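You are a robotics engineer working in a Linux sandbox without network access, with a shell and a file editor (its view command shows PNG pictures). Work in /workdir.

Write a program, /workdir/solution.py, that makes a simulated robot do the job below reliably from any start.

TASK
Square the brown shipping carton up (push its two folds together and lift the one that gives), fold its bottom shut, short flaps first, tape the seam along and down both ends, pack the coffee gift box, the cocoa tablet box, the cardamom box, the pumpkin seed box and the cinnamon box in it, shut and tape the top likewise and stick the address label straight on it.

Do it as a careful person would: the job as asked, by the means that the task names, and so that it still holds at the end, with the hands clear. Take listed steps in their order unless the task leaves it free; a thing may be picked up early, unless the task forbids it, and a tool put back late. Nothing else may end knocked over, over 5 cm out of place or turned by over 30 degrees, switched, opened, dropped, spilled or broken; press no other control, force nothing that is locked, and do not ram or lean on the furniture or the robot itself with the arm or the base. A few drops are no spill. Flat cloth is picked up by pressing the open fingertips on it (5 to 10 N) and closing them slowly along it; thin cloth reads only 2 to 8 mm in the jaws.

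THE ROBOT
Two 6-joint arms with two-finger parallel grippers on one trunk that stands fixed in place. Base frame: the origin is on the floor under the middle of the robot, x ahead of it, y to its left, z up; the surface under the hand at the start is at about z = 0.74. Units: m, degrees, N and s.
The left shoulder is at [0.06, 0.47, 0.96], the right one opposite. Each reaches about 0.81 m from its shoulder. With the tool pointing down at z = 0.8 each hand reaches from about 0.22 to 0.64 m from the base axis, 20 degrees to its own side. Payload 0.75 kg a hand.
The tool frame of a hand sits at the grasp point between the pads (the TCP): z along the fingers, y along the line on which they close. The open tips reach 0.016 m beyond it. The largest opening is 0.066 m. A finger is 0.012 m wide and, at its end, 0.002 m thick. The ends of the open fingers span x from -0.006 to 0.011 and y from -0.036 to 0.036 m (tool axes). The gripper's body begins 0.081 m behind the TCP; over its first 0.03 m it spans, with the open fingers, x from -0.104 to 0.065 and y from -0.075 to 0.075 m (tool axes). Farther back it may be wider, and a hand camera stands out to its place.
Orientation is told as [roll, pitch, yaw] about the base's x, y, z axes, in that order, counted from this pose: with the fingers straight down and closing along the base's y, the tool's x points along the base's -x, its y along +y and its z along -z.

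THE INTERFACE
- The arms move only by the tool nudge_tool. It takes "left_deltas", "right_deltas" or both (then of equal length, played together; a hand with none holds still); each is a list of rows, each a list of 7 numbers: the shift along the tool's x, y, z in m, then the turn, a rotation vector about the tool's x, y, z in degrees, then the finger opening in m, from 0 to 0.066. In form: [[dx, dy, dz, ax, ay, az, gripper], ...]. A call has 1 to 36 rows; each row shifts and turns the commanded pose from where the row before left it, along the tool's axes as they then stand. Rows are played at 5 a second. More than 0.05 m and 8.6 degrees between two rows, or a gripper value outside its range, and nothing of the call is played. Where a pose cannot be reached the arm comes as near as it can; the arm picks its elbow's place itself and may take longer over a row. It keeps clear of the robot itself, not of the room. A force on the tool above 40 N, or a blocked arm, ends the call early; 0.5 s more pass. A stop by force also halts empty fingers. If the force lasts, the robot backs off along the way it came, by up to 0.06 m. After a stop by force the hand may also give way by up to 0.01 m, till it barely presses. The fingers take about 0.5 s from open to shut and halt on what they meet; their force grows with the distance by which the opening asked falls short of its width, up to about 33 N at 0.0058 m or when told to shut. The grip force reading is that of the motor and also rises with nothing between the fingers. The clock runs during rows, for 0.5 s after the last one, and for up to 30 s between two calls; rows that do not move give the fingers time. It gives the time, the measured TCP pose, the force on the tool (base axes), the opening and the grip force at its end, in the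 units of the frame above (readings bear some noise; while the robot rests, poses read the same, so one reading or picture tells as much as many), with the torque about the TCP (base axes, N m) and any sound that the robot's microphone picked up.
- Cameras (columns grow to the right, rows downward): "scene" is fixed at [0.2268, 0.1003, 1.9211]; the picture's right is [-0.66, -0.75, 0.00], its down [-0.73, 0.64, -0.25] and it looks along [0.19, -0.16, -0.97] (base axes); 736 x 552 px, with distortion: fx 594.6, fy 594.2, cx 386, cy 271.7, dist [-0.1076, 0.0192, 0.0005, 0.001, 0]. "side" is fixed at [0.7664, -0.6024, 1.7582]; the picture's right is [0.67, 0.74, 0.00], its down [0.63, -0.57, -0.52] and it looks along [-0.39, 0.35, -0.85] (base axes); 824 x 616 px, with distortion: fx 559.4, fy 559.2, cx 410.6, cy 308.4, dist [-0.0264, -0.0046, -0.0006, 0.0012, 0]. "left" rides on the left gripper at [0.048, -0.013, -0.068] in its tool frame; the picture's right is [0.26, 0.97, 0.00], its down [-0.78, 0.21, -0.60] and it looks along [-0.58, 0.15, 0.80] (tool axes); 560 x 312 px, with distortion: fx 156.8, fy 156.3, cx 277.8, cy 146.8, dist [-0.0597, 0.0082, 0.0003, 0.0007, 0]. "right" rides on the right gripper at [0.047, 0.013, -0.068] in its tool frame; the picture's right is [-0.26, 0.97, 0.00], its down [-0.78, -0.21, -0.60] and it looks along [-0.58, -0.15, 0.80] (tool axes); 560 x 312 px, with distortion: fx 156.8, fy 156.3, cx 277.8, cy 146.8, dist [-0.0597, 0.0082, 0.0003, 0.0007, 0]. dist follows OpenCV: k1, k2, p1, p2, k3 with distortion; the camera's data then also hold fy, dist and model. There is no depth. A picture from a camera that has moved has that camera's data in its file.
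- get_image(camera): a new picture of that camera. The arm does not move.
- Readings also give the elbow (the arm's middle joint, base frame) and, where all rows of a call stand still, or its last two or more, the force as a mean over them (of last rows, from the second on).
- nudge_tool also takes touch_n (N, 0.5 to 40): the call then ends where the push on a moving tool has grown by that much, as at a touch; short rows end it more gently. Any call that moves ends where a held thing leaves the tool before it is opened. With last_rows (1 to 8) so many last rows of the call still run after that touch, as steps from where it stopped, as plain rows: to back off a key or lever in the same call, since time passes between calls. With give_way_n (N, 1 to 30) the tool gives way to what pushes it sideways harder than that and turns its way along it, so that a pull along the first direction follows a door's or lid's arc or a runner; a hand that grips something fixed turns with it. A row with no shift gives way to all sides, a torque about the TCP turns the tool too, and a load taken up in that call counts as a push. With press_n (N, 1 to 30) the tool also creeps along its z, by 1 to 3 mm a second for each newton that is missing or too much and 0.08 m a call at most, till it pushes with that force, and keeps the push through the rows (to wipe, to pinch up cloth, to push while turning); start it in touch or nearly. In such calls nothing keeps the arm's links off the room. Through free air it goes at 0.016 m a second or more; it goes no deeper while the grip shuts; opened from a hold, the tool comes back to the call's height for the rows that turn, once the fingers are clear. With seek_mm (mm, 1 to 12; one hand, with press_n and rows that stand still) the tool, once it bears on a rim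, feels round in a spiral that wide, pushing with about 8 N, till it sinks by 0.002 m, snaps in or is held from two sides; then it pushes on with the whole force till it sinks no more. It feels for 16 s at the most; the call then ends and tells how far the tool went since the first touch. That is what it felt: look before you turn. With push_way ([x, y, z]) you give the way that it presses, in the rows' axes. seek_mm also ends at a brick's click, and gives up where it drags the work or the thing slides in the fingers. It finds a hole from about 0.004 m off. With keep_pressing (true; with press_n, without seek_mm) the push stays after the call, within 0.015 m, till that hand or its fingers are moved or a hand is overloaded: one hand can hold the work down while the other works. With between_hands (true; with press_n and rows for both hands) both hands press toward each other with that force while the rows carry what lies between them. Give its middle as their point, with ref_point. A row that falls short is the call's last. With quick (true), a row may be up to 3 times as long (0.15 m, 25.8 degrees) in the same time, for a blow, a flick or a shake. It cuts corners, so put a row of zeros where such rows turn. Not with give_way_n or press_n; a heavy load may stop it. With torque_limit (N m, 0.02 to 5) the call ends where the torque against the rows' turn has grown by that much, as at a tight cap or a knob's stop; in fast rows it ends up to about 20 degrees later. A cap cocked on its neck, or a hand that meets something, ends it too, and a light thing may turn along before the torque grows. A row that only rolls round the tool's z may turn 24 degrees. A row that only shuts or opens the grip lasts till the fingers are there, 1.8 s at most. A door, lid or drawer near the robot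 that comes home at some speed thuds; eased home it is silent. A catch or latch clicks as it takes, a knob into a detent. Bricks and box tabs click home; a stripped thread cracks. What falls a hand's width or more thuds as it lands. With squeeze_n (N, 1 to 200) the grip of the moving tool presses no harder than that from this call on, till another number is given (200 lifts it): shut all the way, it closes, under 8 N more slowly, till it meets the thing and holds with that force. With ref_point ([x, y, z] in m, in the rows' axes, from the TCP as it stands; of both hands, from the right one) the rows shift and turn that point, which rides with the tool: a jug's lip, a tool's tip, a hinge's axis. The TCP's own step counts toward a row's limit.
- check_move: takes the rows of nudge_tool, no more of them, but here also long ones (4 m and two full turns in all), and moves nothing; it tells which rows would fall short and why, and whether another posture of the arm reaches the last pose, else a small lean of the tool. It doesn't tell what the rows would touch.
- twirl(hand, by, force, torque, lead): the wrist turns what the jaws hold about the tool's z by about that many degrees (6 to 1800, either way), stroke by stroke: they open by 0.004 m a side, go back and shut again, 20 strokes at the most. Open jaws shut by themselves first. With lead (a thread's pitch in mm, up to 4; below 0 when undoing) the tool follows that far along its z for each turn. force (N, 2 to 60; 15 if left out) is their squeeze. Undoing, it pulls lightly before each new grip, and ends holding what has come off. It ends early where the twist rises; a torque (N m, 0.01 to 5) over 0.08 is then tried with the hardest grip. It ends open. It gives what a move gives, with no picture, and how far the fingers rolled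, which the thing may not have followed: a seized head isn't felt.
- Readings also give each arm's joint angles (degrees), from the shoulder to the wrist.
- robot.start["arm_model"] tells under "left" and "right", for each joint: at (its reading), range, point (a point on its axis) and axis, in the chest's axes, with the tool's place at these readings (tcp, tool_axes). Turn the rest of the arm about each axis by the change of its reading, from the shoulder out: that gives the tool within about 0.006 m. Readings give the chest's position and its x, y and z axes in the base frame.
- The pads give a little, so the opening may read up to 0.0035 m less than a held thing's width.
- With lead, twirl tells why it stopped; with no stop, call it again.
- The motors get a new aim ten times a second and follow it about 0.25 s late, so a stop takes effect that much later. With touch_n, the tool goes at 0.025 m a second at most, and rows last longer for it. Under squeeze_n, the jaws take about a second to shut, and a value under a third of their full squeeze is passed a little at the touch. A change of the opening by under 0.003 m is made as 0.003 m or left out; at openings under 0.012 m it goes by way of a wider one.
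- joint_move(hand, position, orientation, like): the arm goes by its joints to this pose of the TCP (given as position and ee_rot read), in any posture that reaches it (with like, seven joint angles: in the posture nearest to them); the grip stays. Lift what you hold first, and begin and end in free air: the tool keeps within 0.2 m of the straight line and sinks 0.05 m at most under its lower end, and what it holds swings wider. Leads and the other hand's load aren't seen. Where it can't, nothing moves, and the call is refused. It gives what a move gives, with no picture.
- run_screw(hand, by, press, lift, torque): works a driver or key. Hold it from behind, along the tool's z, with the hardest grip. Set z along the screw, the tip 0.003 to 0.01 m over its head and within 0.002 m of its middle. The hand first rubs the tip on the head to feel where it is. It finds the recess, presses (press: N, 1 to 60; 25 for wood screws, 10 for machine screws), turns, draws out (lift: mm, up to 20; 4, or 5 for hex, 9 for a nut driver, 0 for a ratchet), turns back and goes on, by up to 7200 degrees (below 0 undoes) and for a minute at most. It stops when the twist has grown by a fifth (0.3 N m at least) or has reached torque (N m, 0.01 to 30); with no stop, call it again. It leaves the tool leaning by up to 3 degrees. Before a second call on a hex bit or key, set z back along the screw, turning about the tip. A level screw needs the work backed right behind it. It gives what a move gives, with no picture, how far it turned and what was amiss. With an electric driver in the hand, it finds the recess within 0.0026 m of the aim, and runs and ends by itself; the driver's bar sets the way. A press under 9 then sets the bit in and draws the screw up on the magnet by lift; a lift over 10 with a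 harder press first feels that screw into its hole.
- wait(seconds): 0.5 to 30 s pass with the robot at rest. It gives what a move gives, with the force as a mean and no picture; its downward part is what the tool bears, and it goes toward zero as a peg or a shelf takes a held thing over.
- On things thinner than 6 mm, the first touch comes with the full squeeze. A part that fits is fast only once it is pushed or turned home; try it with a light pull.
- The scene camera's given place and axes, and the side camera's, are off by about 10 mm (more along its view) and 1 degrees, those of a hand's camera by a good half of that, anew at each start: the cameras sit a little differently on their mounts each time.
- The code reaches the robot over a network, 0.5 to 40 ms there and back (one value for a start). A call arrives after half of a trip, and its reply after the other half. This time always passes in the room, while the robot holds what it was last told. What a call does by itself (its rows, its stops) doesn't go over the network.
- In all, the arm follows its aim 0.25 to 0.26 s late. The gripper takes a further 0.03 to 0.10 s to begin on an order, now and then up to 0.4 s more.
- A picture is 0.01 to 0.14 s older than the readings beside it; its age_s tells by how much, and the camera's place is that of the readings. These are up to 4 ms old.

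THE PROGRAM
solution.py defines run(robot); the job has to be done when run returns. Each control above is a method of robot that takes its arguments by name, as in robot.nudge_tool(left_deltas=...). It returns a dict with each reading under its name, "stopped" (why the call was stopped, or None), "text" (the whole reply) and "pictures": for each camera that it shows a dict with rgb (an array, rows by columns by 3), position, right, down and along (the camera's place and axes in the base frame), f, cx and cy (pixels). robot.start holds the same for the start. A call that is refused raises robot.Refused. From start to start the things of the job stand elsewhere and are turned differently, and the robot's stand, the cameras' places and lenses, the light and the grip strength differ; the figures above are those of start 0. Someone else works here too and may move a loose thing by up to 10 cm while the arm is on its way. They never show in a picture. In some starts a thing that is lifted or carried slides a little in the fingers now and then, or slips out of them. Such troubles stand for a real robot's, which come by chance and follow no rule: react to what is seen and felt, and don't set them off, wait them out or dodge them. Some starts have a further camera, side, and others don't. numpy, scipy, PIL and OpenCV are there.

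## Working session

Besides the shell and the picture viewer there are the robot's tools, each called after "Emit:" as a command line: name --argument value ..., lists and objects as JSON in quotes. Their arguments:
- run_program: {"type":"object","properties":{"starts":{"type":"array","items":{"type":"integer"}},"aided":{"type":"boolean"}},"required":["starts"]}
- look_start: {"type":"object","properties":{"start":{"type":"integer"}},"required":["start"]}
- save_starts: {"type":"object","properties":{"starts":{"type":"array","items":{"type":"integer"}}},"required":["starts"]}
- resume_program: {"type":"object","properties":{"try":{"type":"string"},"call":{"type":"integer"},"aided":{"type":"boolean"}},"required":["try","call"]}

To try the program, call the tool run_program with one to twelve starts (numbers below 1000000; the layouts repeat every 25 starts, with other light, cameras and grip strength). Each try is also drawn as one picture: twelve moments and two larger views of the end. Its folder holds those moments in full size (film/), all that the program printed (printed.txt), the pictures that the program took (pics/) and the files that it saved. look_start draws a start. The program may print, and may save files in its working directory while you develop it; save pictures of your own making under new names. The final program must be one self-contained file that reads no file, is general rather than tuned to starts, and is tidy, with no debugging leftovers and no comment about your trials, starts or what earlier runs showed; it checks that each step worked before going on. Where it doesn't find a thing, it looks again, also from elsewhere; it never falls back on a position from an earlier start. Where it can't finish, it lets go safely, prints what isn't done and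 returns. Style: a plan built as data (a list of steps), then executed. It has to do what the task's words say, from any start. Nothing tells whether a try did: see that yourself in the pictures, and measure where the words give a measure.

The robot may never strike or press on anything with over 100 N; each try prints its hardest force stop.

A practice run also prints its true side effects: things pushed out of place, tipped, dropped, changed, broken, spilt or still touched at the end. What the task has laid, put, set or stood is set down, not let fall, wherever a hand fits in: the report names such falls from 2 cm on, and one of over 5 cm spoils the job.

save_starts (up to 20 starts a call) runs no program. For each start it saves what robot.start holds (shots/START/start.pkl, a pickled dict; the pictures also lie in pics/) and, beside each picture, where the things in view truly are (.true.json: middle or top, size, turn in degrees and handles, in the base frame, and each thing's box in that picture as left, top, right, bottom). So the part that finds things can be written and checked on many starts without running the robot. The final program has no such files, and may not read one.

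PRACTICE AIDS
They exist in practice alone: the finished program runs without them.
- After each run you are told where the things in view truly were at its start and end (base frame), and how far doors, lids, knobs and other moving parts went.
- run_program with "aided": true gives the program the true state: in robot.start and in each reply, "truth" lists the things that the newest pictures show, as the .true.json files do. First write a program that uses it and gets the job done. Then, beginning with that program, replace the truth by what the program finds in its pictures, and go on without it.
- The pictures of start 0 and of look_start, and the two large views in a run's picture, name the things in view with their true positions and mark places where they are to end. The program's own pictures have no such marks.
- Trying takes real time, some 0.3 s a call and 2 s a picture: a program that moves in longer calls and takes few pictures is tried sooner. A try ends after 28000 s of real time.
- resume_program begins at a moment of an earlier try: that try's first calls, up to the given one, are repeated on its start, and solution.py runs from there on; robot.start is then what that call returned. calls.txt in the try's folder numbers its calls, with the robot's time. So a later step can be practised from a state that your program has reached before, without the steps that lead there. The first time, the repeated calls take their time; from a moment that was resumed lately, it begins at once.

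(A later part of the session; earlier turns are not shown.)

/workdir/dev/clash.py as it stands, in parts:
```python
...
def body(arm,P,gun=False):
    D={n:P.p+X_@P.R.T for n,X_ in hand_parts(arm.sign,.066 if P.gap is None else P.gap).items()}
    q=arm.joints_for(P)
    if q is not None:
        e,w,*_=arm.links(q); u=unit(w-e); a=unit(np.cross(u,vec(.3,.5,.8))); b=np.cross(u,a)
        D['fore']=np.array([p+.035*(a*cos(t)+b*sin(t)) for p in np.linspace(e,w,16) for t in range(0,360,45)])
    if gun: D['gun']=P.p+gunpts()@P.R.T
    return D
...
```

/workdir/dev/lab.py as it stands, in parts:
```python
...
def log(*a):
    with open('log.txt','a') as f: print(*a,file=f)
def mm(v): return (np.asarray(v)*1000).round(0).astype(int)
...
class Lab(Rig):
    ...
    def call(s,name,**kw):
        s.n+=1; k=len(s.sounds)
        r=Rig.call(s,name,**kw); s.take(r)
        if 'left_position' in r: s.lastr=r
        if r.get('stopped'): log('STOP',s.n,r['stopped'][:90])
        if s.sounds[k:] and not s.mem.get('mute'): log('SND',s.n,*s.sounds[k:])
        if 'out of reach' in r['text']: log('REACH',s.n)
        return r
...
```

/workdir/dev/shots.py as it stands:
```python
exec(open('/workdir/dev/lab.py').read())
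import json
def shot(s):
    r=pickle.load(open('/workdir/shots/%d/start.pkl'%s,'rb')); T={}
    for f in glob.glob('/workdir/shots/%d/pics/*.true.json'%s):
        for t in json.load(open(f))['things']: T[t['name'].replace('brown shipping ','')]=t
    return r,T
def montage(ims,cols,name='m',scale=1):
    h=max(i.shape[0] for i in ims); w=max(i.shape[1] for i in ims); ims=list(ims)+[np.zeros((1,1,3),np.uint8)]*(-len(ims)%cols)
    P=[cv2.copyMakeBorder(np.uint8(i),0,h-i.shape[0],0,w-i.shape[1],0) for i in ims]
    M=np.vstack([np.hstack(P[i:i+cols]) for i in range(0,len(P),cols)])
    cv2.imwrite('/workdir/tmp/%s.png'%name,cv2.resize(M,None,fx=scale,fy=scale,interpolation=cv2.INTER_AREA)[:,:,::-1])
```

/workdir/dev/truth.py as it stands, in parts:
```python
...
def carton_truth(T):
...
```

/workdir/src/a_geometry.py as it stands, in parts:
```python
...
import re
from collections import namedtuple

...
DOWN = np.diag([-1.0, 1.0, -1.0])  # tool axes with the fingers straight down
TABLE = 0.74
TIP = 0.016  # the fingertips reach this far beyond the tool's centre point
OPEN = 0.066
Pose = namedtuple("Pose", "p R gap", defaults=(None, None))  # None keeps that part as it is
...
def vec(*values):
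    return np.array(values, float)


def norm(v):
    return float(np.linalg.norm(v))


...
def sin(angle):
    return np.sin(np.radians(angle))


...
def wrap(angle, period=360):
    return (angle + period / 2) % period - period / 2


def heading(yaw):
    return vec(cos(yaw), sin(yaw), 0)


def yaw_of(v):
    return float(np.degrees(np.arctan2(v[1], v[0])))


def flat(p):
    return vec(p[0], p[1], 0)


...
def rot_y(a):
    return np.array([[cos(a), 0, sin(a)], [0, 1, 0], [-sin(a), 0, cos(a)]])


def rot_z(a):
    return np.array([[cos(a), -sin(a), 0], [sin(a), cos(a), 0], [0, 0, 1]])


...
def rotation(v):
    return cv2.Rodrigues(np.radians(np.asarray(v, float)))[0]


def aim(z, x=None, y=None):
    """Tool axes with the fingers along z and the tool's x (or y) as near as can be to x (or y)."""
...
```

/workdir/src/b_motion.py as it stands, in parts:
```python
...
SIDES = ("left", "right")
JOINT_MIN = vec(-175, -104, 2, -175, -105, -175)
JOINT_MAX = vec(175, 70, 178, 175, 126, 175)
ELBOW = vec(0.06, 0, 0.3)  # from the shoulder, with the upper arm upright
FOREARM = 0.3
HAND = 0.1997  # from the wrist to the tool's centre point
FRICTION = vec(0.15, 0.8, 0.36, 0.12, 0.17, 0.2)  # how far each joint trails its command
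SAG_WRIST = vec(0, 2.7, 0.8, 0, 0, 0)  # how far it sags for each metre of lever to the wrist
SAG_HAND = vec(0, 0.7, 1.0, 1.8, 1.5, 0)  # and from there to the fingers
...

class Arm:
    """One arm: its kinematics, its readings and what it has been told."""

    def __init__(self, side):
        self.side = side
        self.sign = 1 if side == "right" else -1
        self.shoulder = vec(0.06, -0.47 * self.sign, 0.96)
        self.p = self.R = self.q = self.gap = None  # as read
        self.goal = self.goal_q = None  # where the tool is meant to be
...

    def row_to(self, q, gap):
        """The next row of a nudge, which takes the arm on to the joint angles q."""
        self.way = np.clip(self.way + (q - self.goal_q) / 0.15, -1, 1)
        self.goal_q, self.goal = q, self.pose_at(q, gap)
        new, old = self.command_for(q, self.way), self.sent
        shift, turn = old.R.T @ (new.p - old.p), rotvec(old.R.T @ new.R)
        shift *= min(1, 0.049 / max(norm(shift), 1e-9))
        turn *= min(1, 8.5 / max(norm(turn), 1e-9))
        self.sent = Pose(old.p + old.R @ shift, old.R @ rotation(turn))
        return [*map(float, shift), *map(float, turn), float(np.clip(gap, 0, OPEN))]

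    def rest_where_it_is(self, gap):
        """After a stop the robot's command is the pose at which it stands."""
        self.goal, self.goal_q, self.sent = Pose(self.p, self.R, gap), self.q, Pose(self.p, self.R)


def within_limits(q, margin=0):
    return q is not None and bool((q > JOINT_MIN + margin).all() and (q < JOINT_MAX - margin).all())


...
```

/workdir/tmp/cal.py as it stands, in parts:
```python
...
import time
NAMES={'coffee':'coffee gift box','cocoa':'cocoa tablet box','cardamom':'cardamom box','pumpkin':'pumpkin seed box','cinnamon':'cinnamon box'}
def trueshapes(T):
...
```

View /workdir/tmp/m.png

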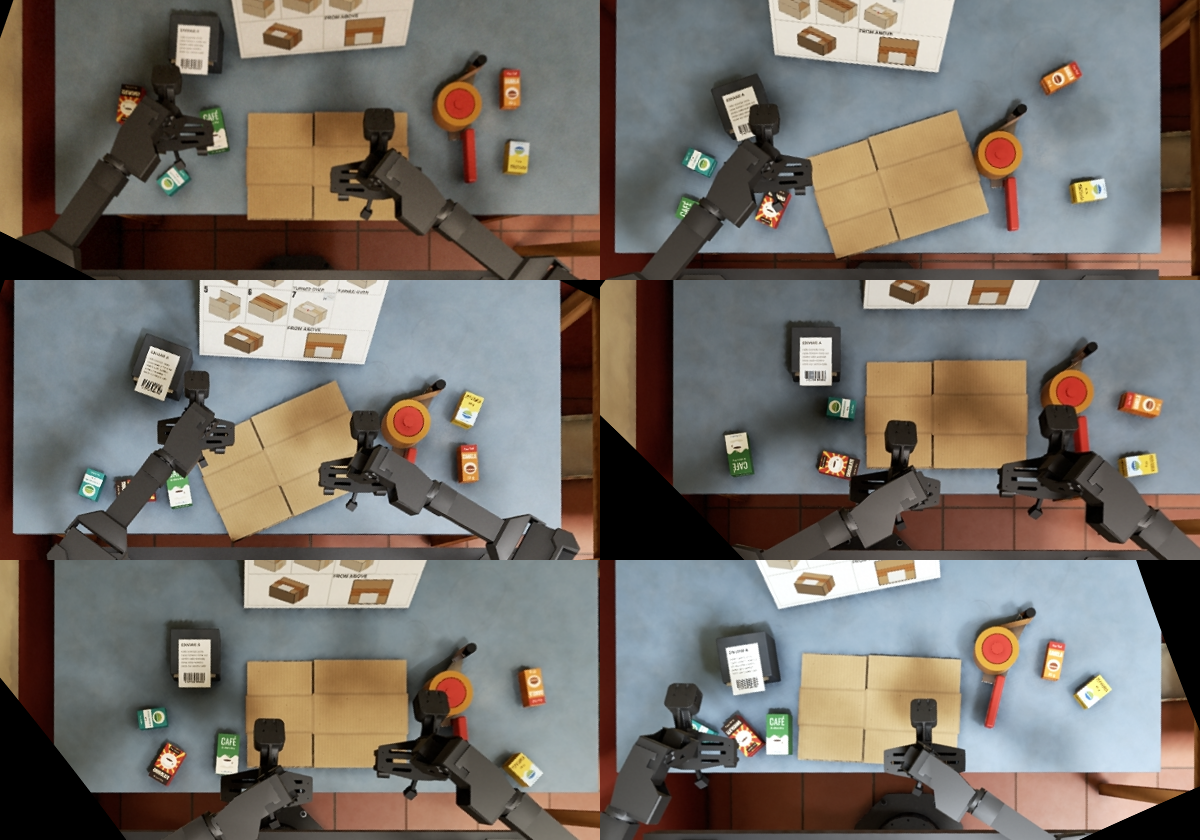

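```bash
cd /workdir && python - <<'E'
s=open('src/a_geometry.py').read()
s+='''

def ramp(value, low, high):
    return np.clip((value - low) / (high - low), 0, 1)


def grid(*ranges):
    return np.stack(np.meshgrid(*ranges, indexing="ij"), -1).reshape(-1, len(ranges))


def block(centre, axes, half):
    """A cuboid as four rows: its centre and its three half edges."""
    return np.vstack([centre, (axes * half).T])


def span(low, high):
    return block(np.add(low, high) / 2, np.eye(3), np.abs(np.subtract(high, low)) / 2)


def placed(blocks, origin, axes):
    blocks = np.asarray(blocks) @ axes.T
    blocks[:, 0] += origin
    return blocks


class Guess:
    """Numbers that pictures are to pin down, and how far off they may be beforehand."""

    def __init__(self, value, spread):
        self.value, self.prior, self.spread = vec(*value), vec(*value), vec(*spread)
'''
open('src/a_geometry.py','w').write(s)

s=open('src/b_motion.py').read()
i=s.index('class Arm:'); j=s.index('    def row_to(')
s=s[:i]+'''def hand_blocks(gap):
    """Fingers, then the body of a hand, in the tool's axes."""
    fingers = [span((-wide, way * gap / 2, start), (wide, way * (gap / 2 + thick), end)) for way in (1, -1)
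               for wide, thick, start, end in ((0.011, 0.008, 0, TIP), (0.019, 0.018, -0.025, 0), (0.029, 0.028, -0.08, -0.025))]
    return np.array(fingers + [span((-0.025, -0.075, -0.107), (0.025, 0.075, -0.081)),
                               span((-0.113, -0.023, -0.145), (-0.04, 0.023, -0.098)),
                               span((0.03, -0.03, -0.1), (0.065, 0.03, -0.075)),
                               span((-0.045, -0.03, -0.235), (0.035, 0.03, -0.1))])


def link_block(start, end, across, half):
    return block((start + end) / 2, aim(end - start, y=across), (half, half, norm(end - start) / 2 + half))


class Arm:
    """One arm: its kinematics, its readings and what it has been told."""

    def __init__(self, side):
        self.side = side
        self.sign = 1 if side == "right" else -1
        self.shoulder = vec(0.06, -0.47 * self.sign, 0.96)
        self.offsets = Guess([0] * 6, [1.5, 1, 1.5, 2.5, 2.5, 2.5])  # of the joints from their readings
        self.seat = Guess([0] * 6, [0.007, 0.007, 0.004, 0.25, 0.25, 0.01])  # shift and tilt of the shoulder
        self.mount = Guess([0] * 6, [0.004, 0.004, 0.006, 0.6, 0.6, 0.6])  # shift and turn of the hand camera
        self.told = self.q = self.gap = None  # as read
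        self.p = self.R = None  # where the tool really is
        self.goal = self.goal_q = None  # where it is meant to be
        self.sent = None  # the commanded pose that brings it there
        self.way = np.zeros(6)  # in which sense each joint moved last
        self.trim = np.zeros(6)  # what a load adds to the joints' sag

    def read(self, reply):
        angles = Rotation.from_euler("xyz", reply[self.side + "_ee_rot"], degrees=True)
        self.told = Pose(vec(*reply[self.side + "_position"]), angles.as_matrix() @ DOWN)
        self.q = np.delete(vec(*reply[self.side + "_joint angles"]), 2)
        self.gap = reply[self.side + "_finger_gap"]
        self.p, self.R, _ = self.corrected(self.told, self.q)

    @property
    def tips(self):
        return self.p + TIP * self.R[:, 2]

    @property
    def lag(self):
        """How far the tool stands off its goal, which is how hard it presses."""
        return self.p - self.goal.p

    def ideal(self, q):
        """Elbow, wrist and tool points from the shoulder, the tool's axes and the joints' axes of a faultless arm."""
        s = self.sign
        turret = rot_z(s * q[0])
        forearm = turret @ rot_y(q[1] + q[2])
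        twisted = forearm @ rot_z(s * q[3])
        R = twisted @ rot_y(q[4]) @ rot_z(s * q[5])
        elbow = turret @ rot_y(q[1]) @ ELBOW
        wrist = elbow + FOREARM * forearm[:, 2]
        axes = np.array([s * Z, turret[:, 1], turret[:, 1], s * forearm[:, 2], twisted[:, 1], s * R[:, 2]])
        return np.array([elbow, wrist, wrist + HAND * R[:, 2]]), R, axes

    def links(self, q):
        """Elbow, wrist and tool points and the tool's axes when the joints read q."""
        points, R, _ = self.ideal(q + self.offsets.value)
        tilt = rotation(self.seat.value[3:])
        return points @ tilt.T + self.shoulder + self.seat.value[:3], tilt @ R

    def pose_at(self, q, gap=None):
        points, R = self.links(q)
        return Pose(points[2], R, gap)

    def corrected(self, told, q):
        (points, R, _), real = self.ideal(q), self.pose_at(q)
        return Pose(real.p + told.p - self.shoulder - points[2], real.R @ R.T @ told.R)

    def blocks(self, q, gap):
        """The hand's blocks, then forearm and upper arm."""
        (elbow, wrist, tool), R = self.links(q)
        across = heading(self.sign * q[0] + 90)
        return np.vstack([placed(hand_blocks(gap), tool, R),
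                          [link_block(elbow, wrist, across, 0.033), link_block(self.shoulder, elbow, across, 0.04)]])

    def reach(self, pose):
        return norm(pose.p - HAND * pose.R[:, 2] - self.shoulder - self.seat.value[:3])

    def joints_for(self, pose, near=vec(0, 0, 0, 0, 90, 0)):
        """Joint readings for the pose with the wrist nearest to near; None if it is too far away."""
        s, tilt = self.sign, rotation(self.seat.value[3:])
        w = (pose.p - HAND * pose.R[:, 2] - self.shoulder - self.seat.value[:3]) @ tilt
        upper, slant = norm(ELBOW), np.degrees(np.arctan2(ELBOW[0], ELBOW[2]))
        c = (w @ w - upper ** 2 - FOREARM ** 2) / (2 * upper * FOREARM)
        if abs(c) > 1:
            return None
        bend = np.degrees(np.arccos(c))
        lean = np.degrees(np.arctan2(np.hypot(w[0], w[1]), w[2])
                          - np.arctan2(FOREARM * sin(bend), upper + FOREARM * c))
        M = (tilt @ rot_z(yaw_of(w)) @ rot_y(lean + bend)).T @ pose.R
        twist, roll = yaw_of(M[:, 2]), yaw_of((-M[2, 0], M[2, 1]))
        pitch = np.degrees(np.arccos(np.clip(M[2, 2], -1, 1)))
        arm = (s * yaw_of(w), lean - slant, bend + slant)
        both = (vec(*arm, s * twist, pitch, s * roll), vec(*arm, s * twist + 180, -pitch, s * roll + 180))
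        return min((wrap(q - self.offsets.value) for q in both), key=lambda q: np.abs(q - near)[3:].sum())

    def can_reach(self, pose, margin=4, reach=0.585):
        return self.reach(pose) < reach and within_limits(self.joints_for(pose), margin)

    def command_for(self, q, way):
        """The pose to command so that the soft joints come to rest at q."""
        (elbow, wrist, tool), _, axes = self.ideal(q)
        hubs = np.array([0 * Z, 0 * Z, elbow, wrist, wrist, wrist])
        lift = SAG_WRIST * np.cross(axes, wrist - hubs)[:, 2] + SAG_HAND * np.cross(axes, tool - wrist)[:, 2]
        points, R, _ = self.ideal(np.clip(q + lift + FRICTION * way + self.trim, JOINT_MIN + 0.5, JOINT_MAX - 0.5))
        return Pose(self.shoulder + points[2], R)

'''+s[j:]
s=s.replace("Pose(self.p, self.R, gap), self.q, Pose(self.p, self.R)","Pose(self.p, self.R, gap), self.q, self.told")
open('src/b_motion.py','w').write(s)
E
sed -i 's/e,w,\*_=arm.links(q)/e,w,_=arm.links(q)[0]/' dev/clash.py
cat > src/c_sight.py <<'E'


# --------------------------------------------------------------------------- pictures

WORK_AREA = grid(np.arange(0.3, 0.72, 0.01), np.arange(-0.65, 0.65, 0.01), [TABLE])


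def covers(blocks, eye, rays):
    """Whether each ray from the eye meets any of the blocks."""
    hit = np.zeros(len(rays), bool)
    for centre, inverse in zip(blocks[:, 0], np.linalg.inv(blocks[:, 1:])):
        start, way = ((eye - centre) @ inverse)[:, None], inverse.T @ rays.T + 1e-12
        one, other = (-1 - start) / way, (1 - start) / way
        hit |= np.maximum(np.minimum(one, other).max(0), 0) < np.maximum(one, other).min(0)
    return hit


class View:
    """One picture, its camera, and its colours told relative to the blue of the table."""

    def __init__(self, picture, arm, guesses):
        self.rgb = picture["rgb"].astype(np.float32)
        self.focal = vec(picture["f"], picture.get("fy", picture["f"]))
        self.centre = vec(picture["cx"], picture["cy"])
        self.dist = vec(*picture.get("dist", [0] * 5))
        self.given = Pose(vec(*picture["position"]), np.array([picture["right"], picture["down"], picture["along"]]).T)
        self.arm, self.guesses = arm, guesses
        if arm:
            self.told, self.q, self.gap = arm.told, arm.q, arm.gap
            self.given = Pose((self.given.p - arm.told.p) @ arm.told.R, arm.told.R.T @ self.given.R)
        self.state = self.tool = self.eye = self.axes = self.hidden = self.colours = None
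        self.shades = {}
        self.place()

    def place(self):
        """Put the camera where the guesses have it: the first moves it on its mount, the last with its hand."""
        state = np.concatenate([guess.value for guess in self.guesses])
        if not np.array_equal(state, self.state):
            self.state, self.eye, self.axes = state, self.given.p + state[:3], rotation(state[3:6]) @ self.given.R
            if self.arm:
                p, R, _ = self.arm.corrected(self.told, self.q)
                self.tool = Pose(p + state[-6:-3], rotation(state[-3:]) @ R)
                self.eye, self.axes = self.tool.p + self.tool.R @ self.eye, self.tool.R @ self.axes

    def project(self, points):
        local = (points - self.eye) @ self.axes
        x, y = np.clip(local[..., :2] / np.maximum(local[..., 2:], 1e-3), -3.5, 3.5).T
        k1, k2, p1, p2, k3 = self.dist
        r = x * x + y * y
        radial = 1 + r * (k1 + r * (k2 + r * k3))
        return np.array([x * radial + 2 * p1 * x * y + p2 * (r + 2 * x * x),
                         y * radial + p1 * (r + 2 * y * y) + 2 * p2 * x * y]).T * self.focal + self.centre

    def rays(self, pixels):
        ideal = ((np.asarray(pixels, float) - self.centre) / self.focal).reshape(-1, 1, 2)
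        plain = cv2.undistortPointsIter(ideal, np.eye(3), self.dist, None, None, (cv2.TERM_CRITERIA_COUNT, 20, 0))
        return np.insert(plain[:, 0], 2, 1, axis=1) @ self.axes.T

    def sample(self, image, pixels):
        """The image's values at pixels, given as an array of rows of points."""
        return np.concatenate([cv2.remap(image, np.float32(pixels[at:at + 30000]), None, cv2.INTER_LINEAR)
                               for at in range(0, len(pixels), 30000)])

    def hide(self, blocks):
        """Note which pixels the blocks stand before."""
        height, width = self.rgb.shape[:2]
        pixels = grid(np.arange(2, height, 4), np.arange(2, width, 4))[:, ::-1]
        covered = covers(blocks, self.eye, self.rays(pixels)).reshape(len(range(2, height, 4)), -1)
        clear = cv2.resize(np.float32(~covered), (width, height))
        clear[[0, -1]] = clear[:, [0, -1]] = 0
        self.shades["clear"] = cv2.erode(np.float32(clear > 0.5), np.ones((7, 7)))

    def shows(self, points):
        ahead = (points - self.eye) @ self.axes[:, 2] > 0.02
        return ahead & (self.sample(self.shades["clear"], self.project(points)[:, None])[:, 0] > 0.5)

    def balance(self, table=None):
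        """Tell each pixel's log red and log blue over green and its light relative to the table's; returns these."""
        logs = np.log(cv2.GaussianBlur(self.rgb, (0, 0), 0.7) + 8)
        colours = np.dstack([logs[..., 0] - logs[..., 1], logs[..., 2] - logs[..., 1], logs.mean(2)])
        shown = WORK_AREA[self.shows(WORK_AREA)]
        if len(shown) > 100:
            seen = self.sample(colours, self.project(shown)[:, None])[:, 0]
            seen = seen[seen[:, 2] > np.percentile(seen[:, 2], 90) - 0.8]
            blueness = seen[:, 1] - seen[:, 0]
            if table is None:
                table = np.median(seen[blueness > np.percentile(blueness, 85) - 0.15], axis=0)
            alike = seen[np.linalg.norm(seen[:, :2] - table[:2], axis=1) < 0.12]
            if len(alike) > 30:
                table = vec(*table[:2], np.median(alike[:, 2]))
        self.colours = np.float32(colours - table)
        return table

    def shade(self, name):
        """How much each pixel is of the named colour, from 0 to 1."""
        if name not in self.shades:
            self.shades[name] = 1 - self.shade(name[4:]) if name.startswith("not ") \
                else np.float32(COLOURS[name](*self.colours.transpose(2, 0, 1)))
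        return self.shades[name]


COLOURS = {
    "table": lambda red, blue, light: (ramp(np.hypot(red, blue), 0.26, 0.14) * ramp(light, -1.1, -0.8)
                                       * ramp(light, 0.45, 0.3)),
    "card": lambda red, blue, light: (ramp(red - blue, 0.3, 0.45) * ramp(red - blue, 1.6, 1.35) * ramp(red, -0.05, 0.05)
                                      * ramp(blue + 0.6 * red, 0.05, -0.05) * ramp(light, -1.5, -1.2)),
    "dark": lambda red, blue, light: ramp(light, -0.55, -0.85),
    "white": lambda red, blue, light: ramp(light, -0.25, 0.1) * ramp(red - blue, 0.6, 0.45),
}


class Shape(Guess):
    """A thing made of blocks, which follow from some numbers; the first three are x, y and yaw."""

    def __init__(self, build, colours, value, spread):
        super().__init__(value, spread)
        self.build, self.colours = lru_cache(32)(build), colours

    @property
    def blocks(self):
        return self.build(*self.value)

    @property
    def centre(self):
        return flat(self.value)

    @property
    def yaw(self):
        return self.value[2]

    def outline(self, view, spacing=0.008):
        """A function that gives points along its outline in the view; their tangents, and the way outward."""
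        blocks, index, local, along = self.blocks, [], [], []
        for number, lengths in enumerate(np.linalg.norm(blocks[:, 1:], axis=2)):
            for axis, count in enumerate((2 * lengths / spacing).astype(int)):
                for corner in ((1, 1), (1, -1), (-1, 1), (-1, -1)):
                    local += [(1, *corner[:axis], (2 * k + 1) / count - 1, *corner[axis:]) for k in range(count)]
                index += [number] * 4 * count
                along += [axis + 1] * 4 * count
        index, local = np.array(index), np.array(local)
        points, tangents = np.einsum("nk,nkd->nd", local, blocks[index]), blocks[index, along]
        rays = points - view.eye
        aside = np.cross(rays, tangents)
        aside /= np.linalg.norm(aside, axis=1)[:, None]
        hair = aside * np.linalg.norm(rays, axis=1)[:, None] * 0.4 / view.focal[0]
        this, that = covers(blocks, view.eye, rays + hair), covers(blocks, view.eye, rays - hair)
        keep = (this != that) & view.shows(points)
        index, local = index[keep], local[keep]
        return (lambda: np.einsum("nk,nkd->nd", local, self.blocks[index]), tangents[keep],
                np.where(this[:, None], -aside, aside)[keep])


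class Fingers:
    """The outline of the open fingers in their own hand's camera, the nearer finger first."""
    colours = ("dark", "not dark")
    CORNERS = np.array([[(0.0143, 0.0415, -0.009), (0.0084, 0.0325, TIP), (-0.0028, 0.033, TIP), (-0.017, 0.0368, -0.024)],
                        [(0.0155, -0.0352, -0.009), (0.008, -0.0325, TIP), (-0.0024, -0.033, TIP), (-0.0016, -0.0267, -0.024)]])

    def outline(self, view):
        corners, steps = self.CORNERS * (1, view.arm.sign, 1), np.r_[0:0.9:12j, 1.25:1.75:4j, 2.08:2.99:14j]
        tangents = np.diff(corners, axis=1)[:, steps.astype(int)]
        points = corners[:, steps.astype(int)] + tangents * (steps % 1)[:, None]
        outward = points - corners.mean(1, keepdims=True)
        return (lambda: view.tool.p + points.reshape(-1, 3) @ view.tool.R.T,
                tangents.reshape(-1, 3) @ view.tool.R.T, outward.reshape(-1, 3) @ view.tool.R.T)


class Sighting:
    """The places where a view shows the edges of a shape, looked for within reach pixels of its outline."""

    def __init__(self, view, shape, reach):
        view.place()
        self.view, self.shape = view, shape
        self.points, tangents, outward = shape.outline(view)
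        self.found = np.zeros(len(tangents), bool)
        self.normals = self.places = np.zeros((0, 2))
        if len(tangents):
            pixels, ahead, beside = (view.project(self.points() + 0.002 * way) for way in (0, tangents, outward))
            normals = (ahead - pixels)[:, ::-1] * (1, -1)
            normals *= (np.sign((normals * (beside - pixels)).sum(1)) / (np.linalg.norm(normals, axis=1) + 1e-12))[:, None]
            self.look_along(pixels, normals, reach)

    def look_along(self, pixels, normals, reach):
        view, offsets = self.view, np.arange(-reach - 5, reach + 5.1, 0.5)
        lines = pixels[:, None] + offsets[:, None] * normals[:, None]
        inside, outside = (ndimage.uniform_filter1d(view.sample(view.shade(name), lines), 5, axis=1)
                           for name in self.shape.colours)
        merit = inside[:, 5:-15] * outside[:, 15:-5] * (1 - 0.5 * outside[:, 5:-15])
        best = np.argmax(merit * (1 - 0.25 * np.abs(offsets[10:-10]) / reach)
                         + 0.1 * (outside[:, 12:-8] - outside[:, 8:-12]), axis=1)
        rows = np.arange(len(best))
        profile = view.sample(view.rgb, lines)[rows[:, None], best[:, None] + np.arange(4, 17)]
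        inner, outer = profile[:, :2].mean(1), profile[:, -2:].mean(1)
        contrast = inner - outer
        share = np.einsum("nkc,nc->nk", profile - outer[:, None], contrast) / ((contrast ** 2).sum(1)[:, None] + 1)
        offset = offsets[best + 10] - 3.25 + 0.5 * np.clip(share, 0, 1).sum(1)
        self.found = (merit[rows, best] > 0.45) & (np.linalg.norm(contrast, axis=1) > 12)
        self.normals, self.places = normals[self.found], (pixels + offset[:, None] * normals)[self.found]

    def misses(self):
        """By how many pixels the outline lies outside the edges found for it."""
        self.view.place()
        return ((self.view.project(self.points()[self.found]) - self.places) * self.normals).sum(1)


def fit(pairs, guesses, reaches):
    """Adjust the guesses till, for each pair of view and shape, the outline lies on the edges; returns the sightings."""
    columns = [(guess, k) for guess in guesses for k in np.flatnonzero(guess.spread)]
    spread = vec(*(guess.spread[k] for guess, k in columns))
    for reach in reaches:
        sightings = [Sighting(view, shape, reach) for view, shape in pairs]
        for scale in (reach / 3, reach / 6):
            misses = [sighting.misses() for sighting in sightings]
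            slopes = [np.zeros((len(part), len(columns))) for part in misses]
            for column, (guess, k) in enumerate(columns):
                guess.value[k] += 0.01 * guess.spread[k]
                for sighting, part, slope in zip(sightings, misses, slopes):
                    if len(part) and (guess is sighting.shape or guess in sighting.view.guesses):
                        slope[:, column] = (sighting.misses() - part) / 0.01
                guess.value[k] -= 0.01 * guess.spread[k]
            misses, slopes = np.concatenate(misses), np.vstack(slopes)
            drift, step = vec(*(guess.value[k] - guess.prior[k] for guess, k in columns)) / spread, 0 * spread
            for _ in range(5):
                weighted = slopes.T / (1 + ((misses + slopes @ step) / max(scale, 0.5)) ** 2) / max(reach / 4, 1) ** 2
                step = -np.linalg.solve(weighted @ slopes + np.eye(len(columns)), weighted @ misses + drift)
            for (guess, k), change in zip(columns, step * spread):
                guess.value[k] += change
    return sightings


def match(sightings):
    """The share of the outline in sight that lies on edges."""
    return sum((np.abs(s.misses()) < 1.2).sum() for s in sightings) / (sum(len(s.found) for s in sightings) + 4)


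def laid(points, places):
    """For each place (x, y, yaw) the points turned and shifted to it."""
    spots = (points[:, 0] + 1j * points[:, 1]) * np.exp(1j * np.radians(places[:, 2:])) + places[:, :1] + 1j * places[:, 1:2]
    return np.dstack([spots.real, spots.imag, np.broadcast_to(points[:, 2], spots.shape)])


def evidence(view, name, points):
    """How much the view has the colour at rows of points, on average for each row; hidden points count as a third."""
    clear = view.shades["clear"]
    return view.sample(view.shade(name) * clear + (1 - clear) / 3 - 1 / 3, view.project(points)).mean(1) + 1 / 3


def likelihoods(view, shape, places, grain):
    """For each place, how well the colours on both sides of the shape's outline suit its standing there."""
    shown, view.shades["clear"] = view.shades["clear"], np.ones_like(view.shades["clear"])
    points, _, outward = shape.outline(view)
    view.shades["clear"] = shown
    every = max(len(outward) // 40, 1)
    return sum(evidence(view, name, laid(((points() + way * grain * outward - shape.centre) @ rot_z(shape.yaw))[::every], places))
               for name, way in zip(shape.colours, (-1, 1))) / 2
E
sed -i 's/^from collections import namedtuple/from collections import namedtuple\nfrom functools import lru_cache/' src/a_geometry.py
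cat > tmp/park.py <<'E'
exec(open('/workdir/dev/shots.py').read())
A=[Arm(k) for k in SIDES]; D=[]
for s in range(80):
    r,T=shot(s); P=r['pictures']['scene']; D.append((vec(*P['position']),np.array([vec(*t['centre'])+d for n,t in T.items() if 'centre' in t and ('box' in n or 'label' in n) for d in(.03*X,-.03*X,.03*Y,-.03*Y)])))
W=grid(np.arange(.26,.6,.04),np.arange(-.25,.26,.04),[.8])
for q in ([20,-25,105,0,85,0],[0,-40,110,0,90,0],[45,-45,120,0,90,0],[60,-40,120,0,90,0],[75,-35,115,0,90,0],[80,-20,105,0,90,0],[-30,-45,120,0,90,0],[-60,-40,120,0,90,0],[0,-70,120,0,90,0],[40,-70,125,0,100,0],[60,-60,125,0,100,0],[0,-90,120,0,90,0]):
    B=np.vstack([a.blocks(vec(*q),OPEN) for a in A]); h=[covers(B,e,P-e).mean() for e,P in D]; w=[covers(B,e,W-e).mean() for e,P in D]
    print(q,A[1].pose_at(vec(*q)).p.round(2),A[1].links(vec(*q))[0][0].round(2),'things %.2f max %.2f'%(np.mean(h),max(h)),'work %.2f max %.2f'%(np.mean(w),max(w)))
E
python tmp/park.py
```

```text
[20, -25, 105, 0, 85, 0] [ 0.32 -0.38  1.12] [-0.01 -0.49  1.26] things 0.13 max 0.42 work 0.00 max 0.00
[0, -40, 110, 0, 90, 0] [ 0.26 -0.47  1.14] [-0.09 -0.47  1.23] things 0.01 max 0.29 work 0.00 max 0.00
[45, -45, 120, 0, 90, 0] [ 0.18 -0.35  1.1 ] [-0.06 -0.59  1.21] things 0.03 max 0.33 work 0.00 max 0.03
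[60, -40, 120, 0, 90, 0] [ 0.15 -0.31  1.08] [-0.01 -0.6   1.23] things 0.01 max 0.46 work 0.00 max 0.03
[75, -35, 115, 0, 90, 0] [ 0.11 -0.27  1.1 ] [ 0.03 -0.59  1.24] things 0.00 max 0.17 work 0.00 max 0.03
[80, -20, 105, 0, 90, 0] [ 0.11 -0.2   1.09] [ 0.05 -0.52  1.26] things 0.00 max 0.08 work 0.00 max 0.07
[-30, -45, 120, 0, 90, 0] [ 0.21 -0.56  1.1 ] [-0.09 -0.39  1.21] things 0.00 max 0.11 work 0.00 max 0.00
[-60, -40, 120, 0, 90, 0] [ 0.15 -0.63  1.08] [-0.01 -0.34  1.23] things 0.00 max 0.00 work 0.00 max 0.00
[0, -70, 120, 0, 90, 0] [ 0.16 -0.47  1.16] [-0.2  -0.47  1.12] things 0.00 max 0.00 work 0.00 max 0.00
[40, -70, 125, 0, 100, 0] [ 0.11 -0.43  1.11] [-0.14 -0.64  1.12] things 0.00 max 0.08 work 0.00 max 0.00
[60, -60, 125, 0, 100, 0] [ 0.11 -0.39  1.1 ] [-0.05 -0.67  1.16] things 0.00 max 0.12 work 0.00 max 0.00
[0, -90, 120, 0, 90, 0] [ 0.08 -0.47  1.18] [-0.24 -0.47  1.02] things 0.00 max 0.00 work 0.00 max 0.00
```

```bash
cd /workdir && python - <<'E'
import cv2,glob,numpy as np
a=cv2.imread('start0/pics/000_side.png'); b=cv2.imread(glob.glob('runs/060_start3/im01*.png')[0])
cv2.imwrite('tmp/m.png',np.hstack([cv2.resize(a,(738,552)),b]))
E
```

```text
(no output)
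```

View /workdir/tmp/m.png

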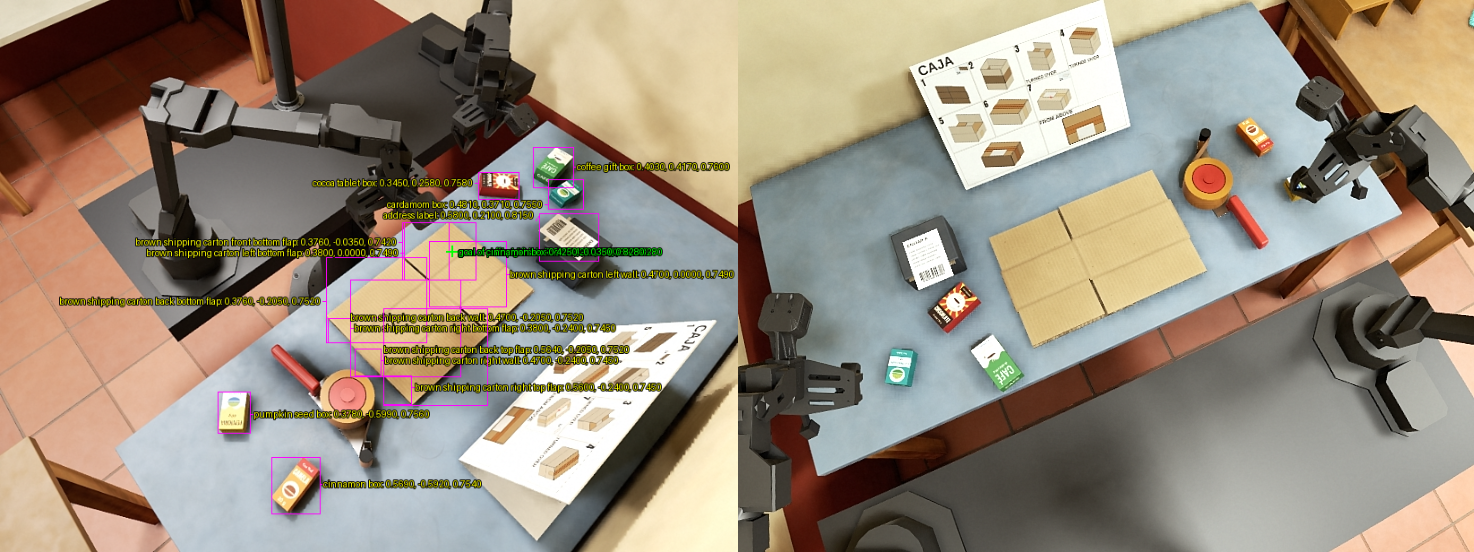

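```bash
cd /workdir && cat > src/d_things.py <<'E'


# --------------------------------------------------------------------------- the things of the job

LENGTH, WIDTH, FLAP, SHEET = 0.24, 0.17, 0.085, 0.0035  # the carton
LONG_HINGE, SHORT_HINGE = 0.051, 0.047  # from the middle of its walls
Box = namedtuple("Box", "size colour")  # the colour is the mean of its top
BOXES = {"coffee gift box": Box((0.1, 0.054, 0.04), (-0.1, -0.33, -0.08)),
         "cardamom box": Box((0.07, 0.046, 0.03), (-0.18, -0.16, 0.07)),
         "pumpkin seed box": Box((0.075, 0.048, 0.032), (0.12, -0.47, 0.28)),
         "cinnamon box": Box((0.09, 0.04, 0.028), (0.42, -0.42, 0.11)),
         "cocoa tablet box": Box((0.095, 0.052, 0.036), (0.37, -0.3, -0.17))}
LOOSE = (0.03, 0.03, 10)  # how far a thing may be off the place where it is looked for


def carton_blocks(opening, bottom_flaps=(0,) * 4, top_flaps=(0,) * 4):
    """Walls and flaps about the front wall's middle: x toward the top, y along that wall and z toward the back wall."""
    side = vec(0, -cos(opening), sin(opening))
    walls = ((0 * Y, Y, LENGTH, LONG_HINGE), (WIDTH * side, -Y, LENGTH, LONG_HINGE),
             ((WIDTH * side - LENGTH * Y) / 2, -side, WIDTH, SHORT_HINGE),
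             ((WIDTH * side + LENGTH * Y) / 2, side, WIDTH, SHORT_HINGE))
    blocks = []
    for (middle, along, length, hinge), *angles in zip(walls, bottom_flaps, top_flaps):
        inward = vec(0, -along[2], along[1])
        blocks.append([middle, hinge * X, length / 2 * along, SHEET / 2 * inward])
        for way, angle in zip((-X, X), angles):
            out, face = way * cos(angle) + inward * sin(angle), inward * cos(angle) - way * sin(angle)
            blocks.append([middle + hinge * way + FLAP / 2 * out, FLAP / 2 * out, (length / 2 - 0.002) * along,
                           SHEET / 2 * face])
    return np.array(blocks)


def lying_carton(x, y, yaw, opening):
    return placed(carton_blocks(opening), vec(x, y, TABLE + SHEET / 2), rot_z(yaw))


def disc_blocks(centre, radius, half_height):
    return [block(centre, rot_z(turn), (radius * cos(11.25), radius * sin(11.25), half_height))
            for turn in np.arange(0, 180, 22.5)]


GUN = np.array([span((-0.0625, -0.015, -0.012), (0.0625, 0.015, 0.012)), *disc_blocks(vec(0.124, 0.024, 0), 0.0545, 0.024)])


def lying_gun(x, y, yaw):
    return placed(GUN, vec(x, y, TABLE + 0.029), rot_z(yaw))


def lying_box(size, x, y, yaw):
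    return block(vec(x, y, TABLE + size[2] / 2), rot_z(yaw), vec(*size) / 2)[None]


def lying_label(x, y, yaw):
    return block(vec(x, y, 0.815), rot_z(yaw), (0.057, 0.038, 0.0002))[None]


def standing_feeder(x, y, yaw):
    return placed([span((-0.075, -0.06, 0), (0.045, 0.06, 0.075))], vec(x, y, TABLE), rot_z(yaw))


def put(shape, place):
    shape.value[:len(place)] = shape.prior[:len(place)] = place


def search(view, shape, spots, yaws, grain, colour=None):
    """Put the shape at that one of the spots and yaws which suits the view best, and fit it there."""
    if len(spots):
        places = np.c_[np.repeat(spots[:, :2], len(yaws), axis=0), np.tile(yaws, len(spots))]
        scores = likelihoods(view, shape, places, grain)
        if colour:
            top = shape.blocks[0]
            face = grid(*[np.linspace(-0.85, 0.85, 9)] * 2) @ top[1:3] @ rot_z(shape.yaw) + (top[0, 2] + top[3, 2]) * Z
            mean = view.sample(view.colours, view.project(laid(face, places))).mean(1)
            scores -= 0.02 * np.minimum((((mean - colour) / (0.07, 0.07, 0.2)) ** 2).sum(1), 40)
        put(shape, places[np.argmax(scores)])
    return match(fit([(view, shape)], [shape], (8, 4, 3)))


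def spots_of(view, colour, z, taken, near_edge, step=0.007):
    """Points at the height z over the table, round which the view has the colour and none of the shapes taken."""
    spots = grid(np.arange(near_edge + 0.01, 0.78, step), np.arange(-0.72, 0.72, step), [z])
    spots = spots[evidence(view, colour, spots[:, None] + grid([-0.007, 0, 0.007], [-0.007, 0, 0.007], [0])) > 0.7]
    for shape in taken:
        spots = spots[~covers(shape.blocks, view.eye, spots - view.eye)]
    return spots


def table_edge(view):
    """The x at which the table begins."""
    xs = np.arange(0.4, 0.18, -0.002)
    blue = view.sample(view.shade("table"), view.project(grid(xs, np.arange(-0.55, 0.55, 0.02), [TABLE]).reshape(len(xs), -1, 3)))
    return xs[np.argmax(np.append(blue.mean(1)[:-1] < 0.15, True))]
E
python - <<'E'
s=open('/workdir/src/c_sight.py').read()
s=s.replace('''    "dark":''','''    "red": lambda red, blue, light: ramp(red + 0.6 * blue, 0.35, 0.55),
    "dark":''')
s+='''

class Eyes:
    """Takes pictures and keeps what is known of the cameras."""

    def __init__(self, rig):
        self.rig = rig
        self.scene = Guess([0] * 6, [0.008, 0.008, 0.012, 0.7, 0.7, 0.7])
        self.tables = {}  # the table's colour in each camera

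    def look(self, camera="scene"):
        return self.view(camera, self.rig.call("get_image", camera=camera)["pictures"][camera])

    def view(self, camera, picture):
        own = self.rig.arms.get(camera)
        slack = Guess([0] * 6, [0.0007] * 3 + [0.12] * 3)
        view = View(picture, own, [own.mount, own.offsets, own.seat, slack] if own else [self.scene])
        view.hide(np.vstack([arm.blocks(arm.q, arm.gap)[np.r_[:6, 11] if arm is own else slice(None)]
                             for arm in self.rig.arms.values()]))
        self.tables[camera] = view.balance(self.tables.get(camera))
        return view
'''
open('/workdir/src/c_sight.py','w').write(s)
E
cat >> dev/shots.py <<'E'
class Still:
    def __init__(s,r): s.start=r
def draw(V,S,k=1):
    im=cv2.resize(np.uint8(V.rgb),None,fx=k,fy=k,interpolation=cv2.INTER_CUBIC); V.place()
    for sh in S:
        e=Sighting(V,sh,3)
        if not len(e.found): continue
        ok=np.zeros(len(e.found),bool); ok[e.found]=np.abs(e.misses())<1.2
        for p,o in zip(V.project(e.points()),ok): cv2.circle(im,tuple(((p+.5)*k).astype(int)),int(k>1),(0,255,0) if o else (255,0,255),-1)
    return im
E
cat > tmp/find.py <<'E'
exec(open('/workdir/dev/shots.py').read())
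from functools import partial
import time
def findall(V):
    edge=table_edge(V); Q={}
    C=Shape(lying_carton,('card','table'),(.45,.05,0,2),LOOSE+(0,)); Q['carton']=search(V,C,grid(np.arange(.3,.62,.015),np.arange(-.15,.3,.015)),np.arange(-40,41,4),.012)
    G=Shape(lying_gun,('not table','table'),(.4,-.4,0),LOOSE); Q['gun']=search(V,G,spots_of(V,'red',.78,[C],edge),np.arange(0,360,8),.008)
    L=Shape(lying_label,('white','not white'),(.6,.3,0),LOOSE); Q['label']=search(V,L,spots_of(V,'white',.815,[C,G],edge),np.arange(90,270,8),.006)
    F=Shape(standing_feeder,None,L.value,LOOSE); S={'carton':C,'gun':G,'label':L,'feeder':F}
    for n,b in BOXES.items():
        B=Shape(partial(lying_box,b.size),('not table','table'),(.45,0,0),LOOSE)
        Q[n]=search(V,B,spots_of(V,'not table',TABLE+b.size[2],S.values(),edge),np.arange(0,180,12),.006,b.colour); S[n]=B
    return S,Q,edge
if __name__=='__main__':
  ims=[]
  for s in range(int(sys.argv[1]),int(sys.argv[2])):
    r,T=shot(s); g=Rig(Still(r)); E=Eyes(g); t0=time.time(); V=E.view('scene',r['pictures']['scene']); S,Q,edge=findall(V)
    C=carton_truth(T); d0=S['carton'].centre-flat(C['t']); o=[]
    for n,sh in S.items():
        t=T.get({'label':'address label'}.get(n,n))
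        if n in BOXES or n=='label':
            e=norm(sh.centre-flat(t['centre'])-d0) if t else np.nan; vis=V.shows(vec(*t['centre'])[None])[0] if t else 0
            if not e<.02 and (vis or Q[n]>.5): o.append('%s BAD %.2f vis%d'%(n[:5],Q[n],vis))
    print(s,mm(d0[:2]),'%.3f'%edge,np.round(list(Q.values()),2),*o,'%.1fs'%(time.time()-t0))
    ims.append(draw(V,[v for k,v in S.items() if k!='feeder']))
  montage(ims[:4],2)
E
python tmp/find.py 0 20 | tr -s ' '
```

```text
0 [ -2 -70] 0.262 [0.49 0.18 0.96 0.57 0.25 0.61 0.21 0.29] label BAD 0.96 vis1 coffe BAD 0.57 vis1 carda BAD 0.25 vis1 pumpk BAD 0.61 vis0 cinna BAD 0.21 vis1 7.4s
1 [-18 -24] 0.296 [0.55 0.44 0.9 0.59 0.72 0.85 0.9 0.28] 7.6s
2 [ 20 -13] 0.232 [0.63 0.33 0.48 0.53 0.67 0.7 0.19 0.22] coffe BAD 0.53 vis0 pumpk BAD 0.70 vis1 cinna BAD 0.19 vis1 7.9s
3 [ -11 -113] 0.252 [0.35 0.19 0.95 0.71 0.5 0.23 0.2 0.29] label BAD 0.95 vis1 coffe BAD 0.71 vis1 cinna BAD 0.20 vis1 6.4s
4 [12 12] 0.226 [0.85 0.18 0.96 0.38 0.45 0.48 0.66 0.31] coffe BAD 0.38 vis1 carda BAD 0.45 vis1 pumpk BAD 0.48 vis1 6.5s
5 [ -3 -14] 0.304 [0.73 0.31 0.96 0.5 0.79 0.88 0.87 0.22] 4.2s
6 [5 0] 0.180 [0.65 0.57 0.96 0.56 0.17 0.36 0.47 0.39] pumpk BAD 0.36 vis1 cinna BAD 0.47 vis1 10.6s
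7 [-13 -5] 0.270 [0.94 0.18 0.96 0.57 0.19 0.5 0.32 0.45] coffe BAD 0.57 vis1 carda BAD 0.19 vis1 cinna BAD 0.32 vis1 cocoa BAD 0.45 vis1 7.5s
8 [ 28 149] 0.262 [0.3 0.13 0.83 0.62 0.42 0.86 0.91 0.3 ] label BAD 0.83 vis1 coffe BAD 0.62 vis1 pumpk BAD 0.86 vis1 cinna BAD 0.91 vis1 8.6s
9 [ 5 20] 0.256 [0.98 0.62 0.96 0.37 0.3 0.47 0.26 0.26] pumpk BAD 0.47 vis1 cinna BAD 0.26 vis1 5.6s
10 [ 7 -9] 0.180 [0.83 0.28 0.96 0.75 0.73 0.43 0.34 0.55] cinna BAD 0.34 vis1 cocoa BAD 0.55 vis1 8.2s
11 [-7 25] 0.204 [0.54 0.61 0.96 0.3 0.83 0.48 0.28 0.5 ] pumpk BAD 0.48 vis1 cinna BAD 0.28 vis1 8.3s
12 [-4 9] 0.260 [0.98 0.15 0.49 0.66 0.32 0.51 0.21 0.47] pumpk BAD 0.51 vis0 cinna BAD 0.21 vis1 4.1s
13 [31 55] 0.220 [0.59 0.27 0.48 0.33 0.35 0.53 0.4 0.21] label BAD 0.48 vis1 carda BAD 0.35 vis1 pumpk BAD 0.53 vis1 cinna BAD 0.40 vis1 cocoa BAD 0.21 vis1 11.3s
14 [ 0 -10] 0.266 [0.99 0.46 0.96 0.69 0.31 0.4 0.89 0.31] 7.8s
15 [ -7 -28] 0.180 [0.78 0.43 0.94 0.35 0.38 0.3 0.28 0.52] pumpk BAD 0.30 vis1 cinna BAD 0.28 vis1 cocoa BAD 0.52 vis0 10.3s
16 [-7 27] 0.252 [0.55 0.17 0.96 0.71 0.67 0.8 0.29 0.26] carda BAD 0.67 vis0 8.2s
17 [-5 1] 0.258 [0.81 0.66 0.95 0.84 0.24 0.43 0.5 0.16] pumpk BAD 0.43 vis1 3.6s
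18 [4 2] 0.264 [0.97 0.64 0.48 0.82 0.13 0.81 0.74 0.86] 6.6s
19 [24 28] 0.286 [0.98 0.18 0.88 0.27 0.16 0.73 0.21 0.27] pumpk BAD 0.73 vis0 cinna BAD 0.21 vis1 cocoa BAD 0.27 vis1 3.9s
```

```bash
cd /workdir && cat > tmp/v.py <<'E'
__name__='x'; exec(open('/workdir/tmp/find.py').read())
ims=[]
for s in(9,19):
    r,T=shot(s); g=Rig(Still(r)); E=Eyes(g); V=E.view('scene',r['pictures']['scene']); S,Q,edge=findall(V)
    ims.append(draw(V,[v for k,v in S.items() if k!='feeder'])); ims.append(np.uint8(255*np.dstack([V.shade('card'),V.shade('clear')*.4,V.shade('table')])))
montage(ims,2)
E
python tmp/v.py
```

```text
(no output)
```

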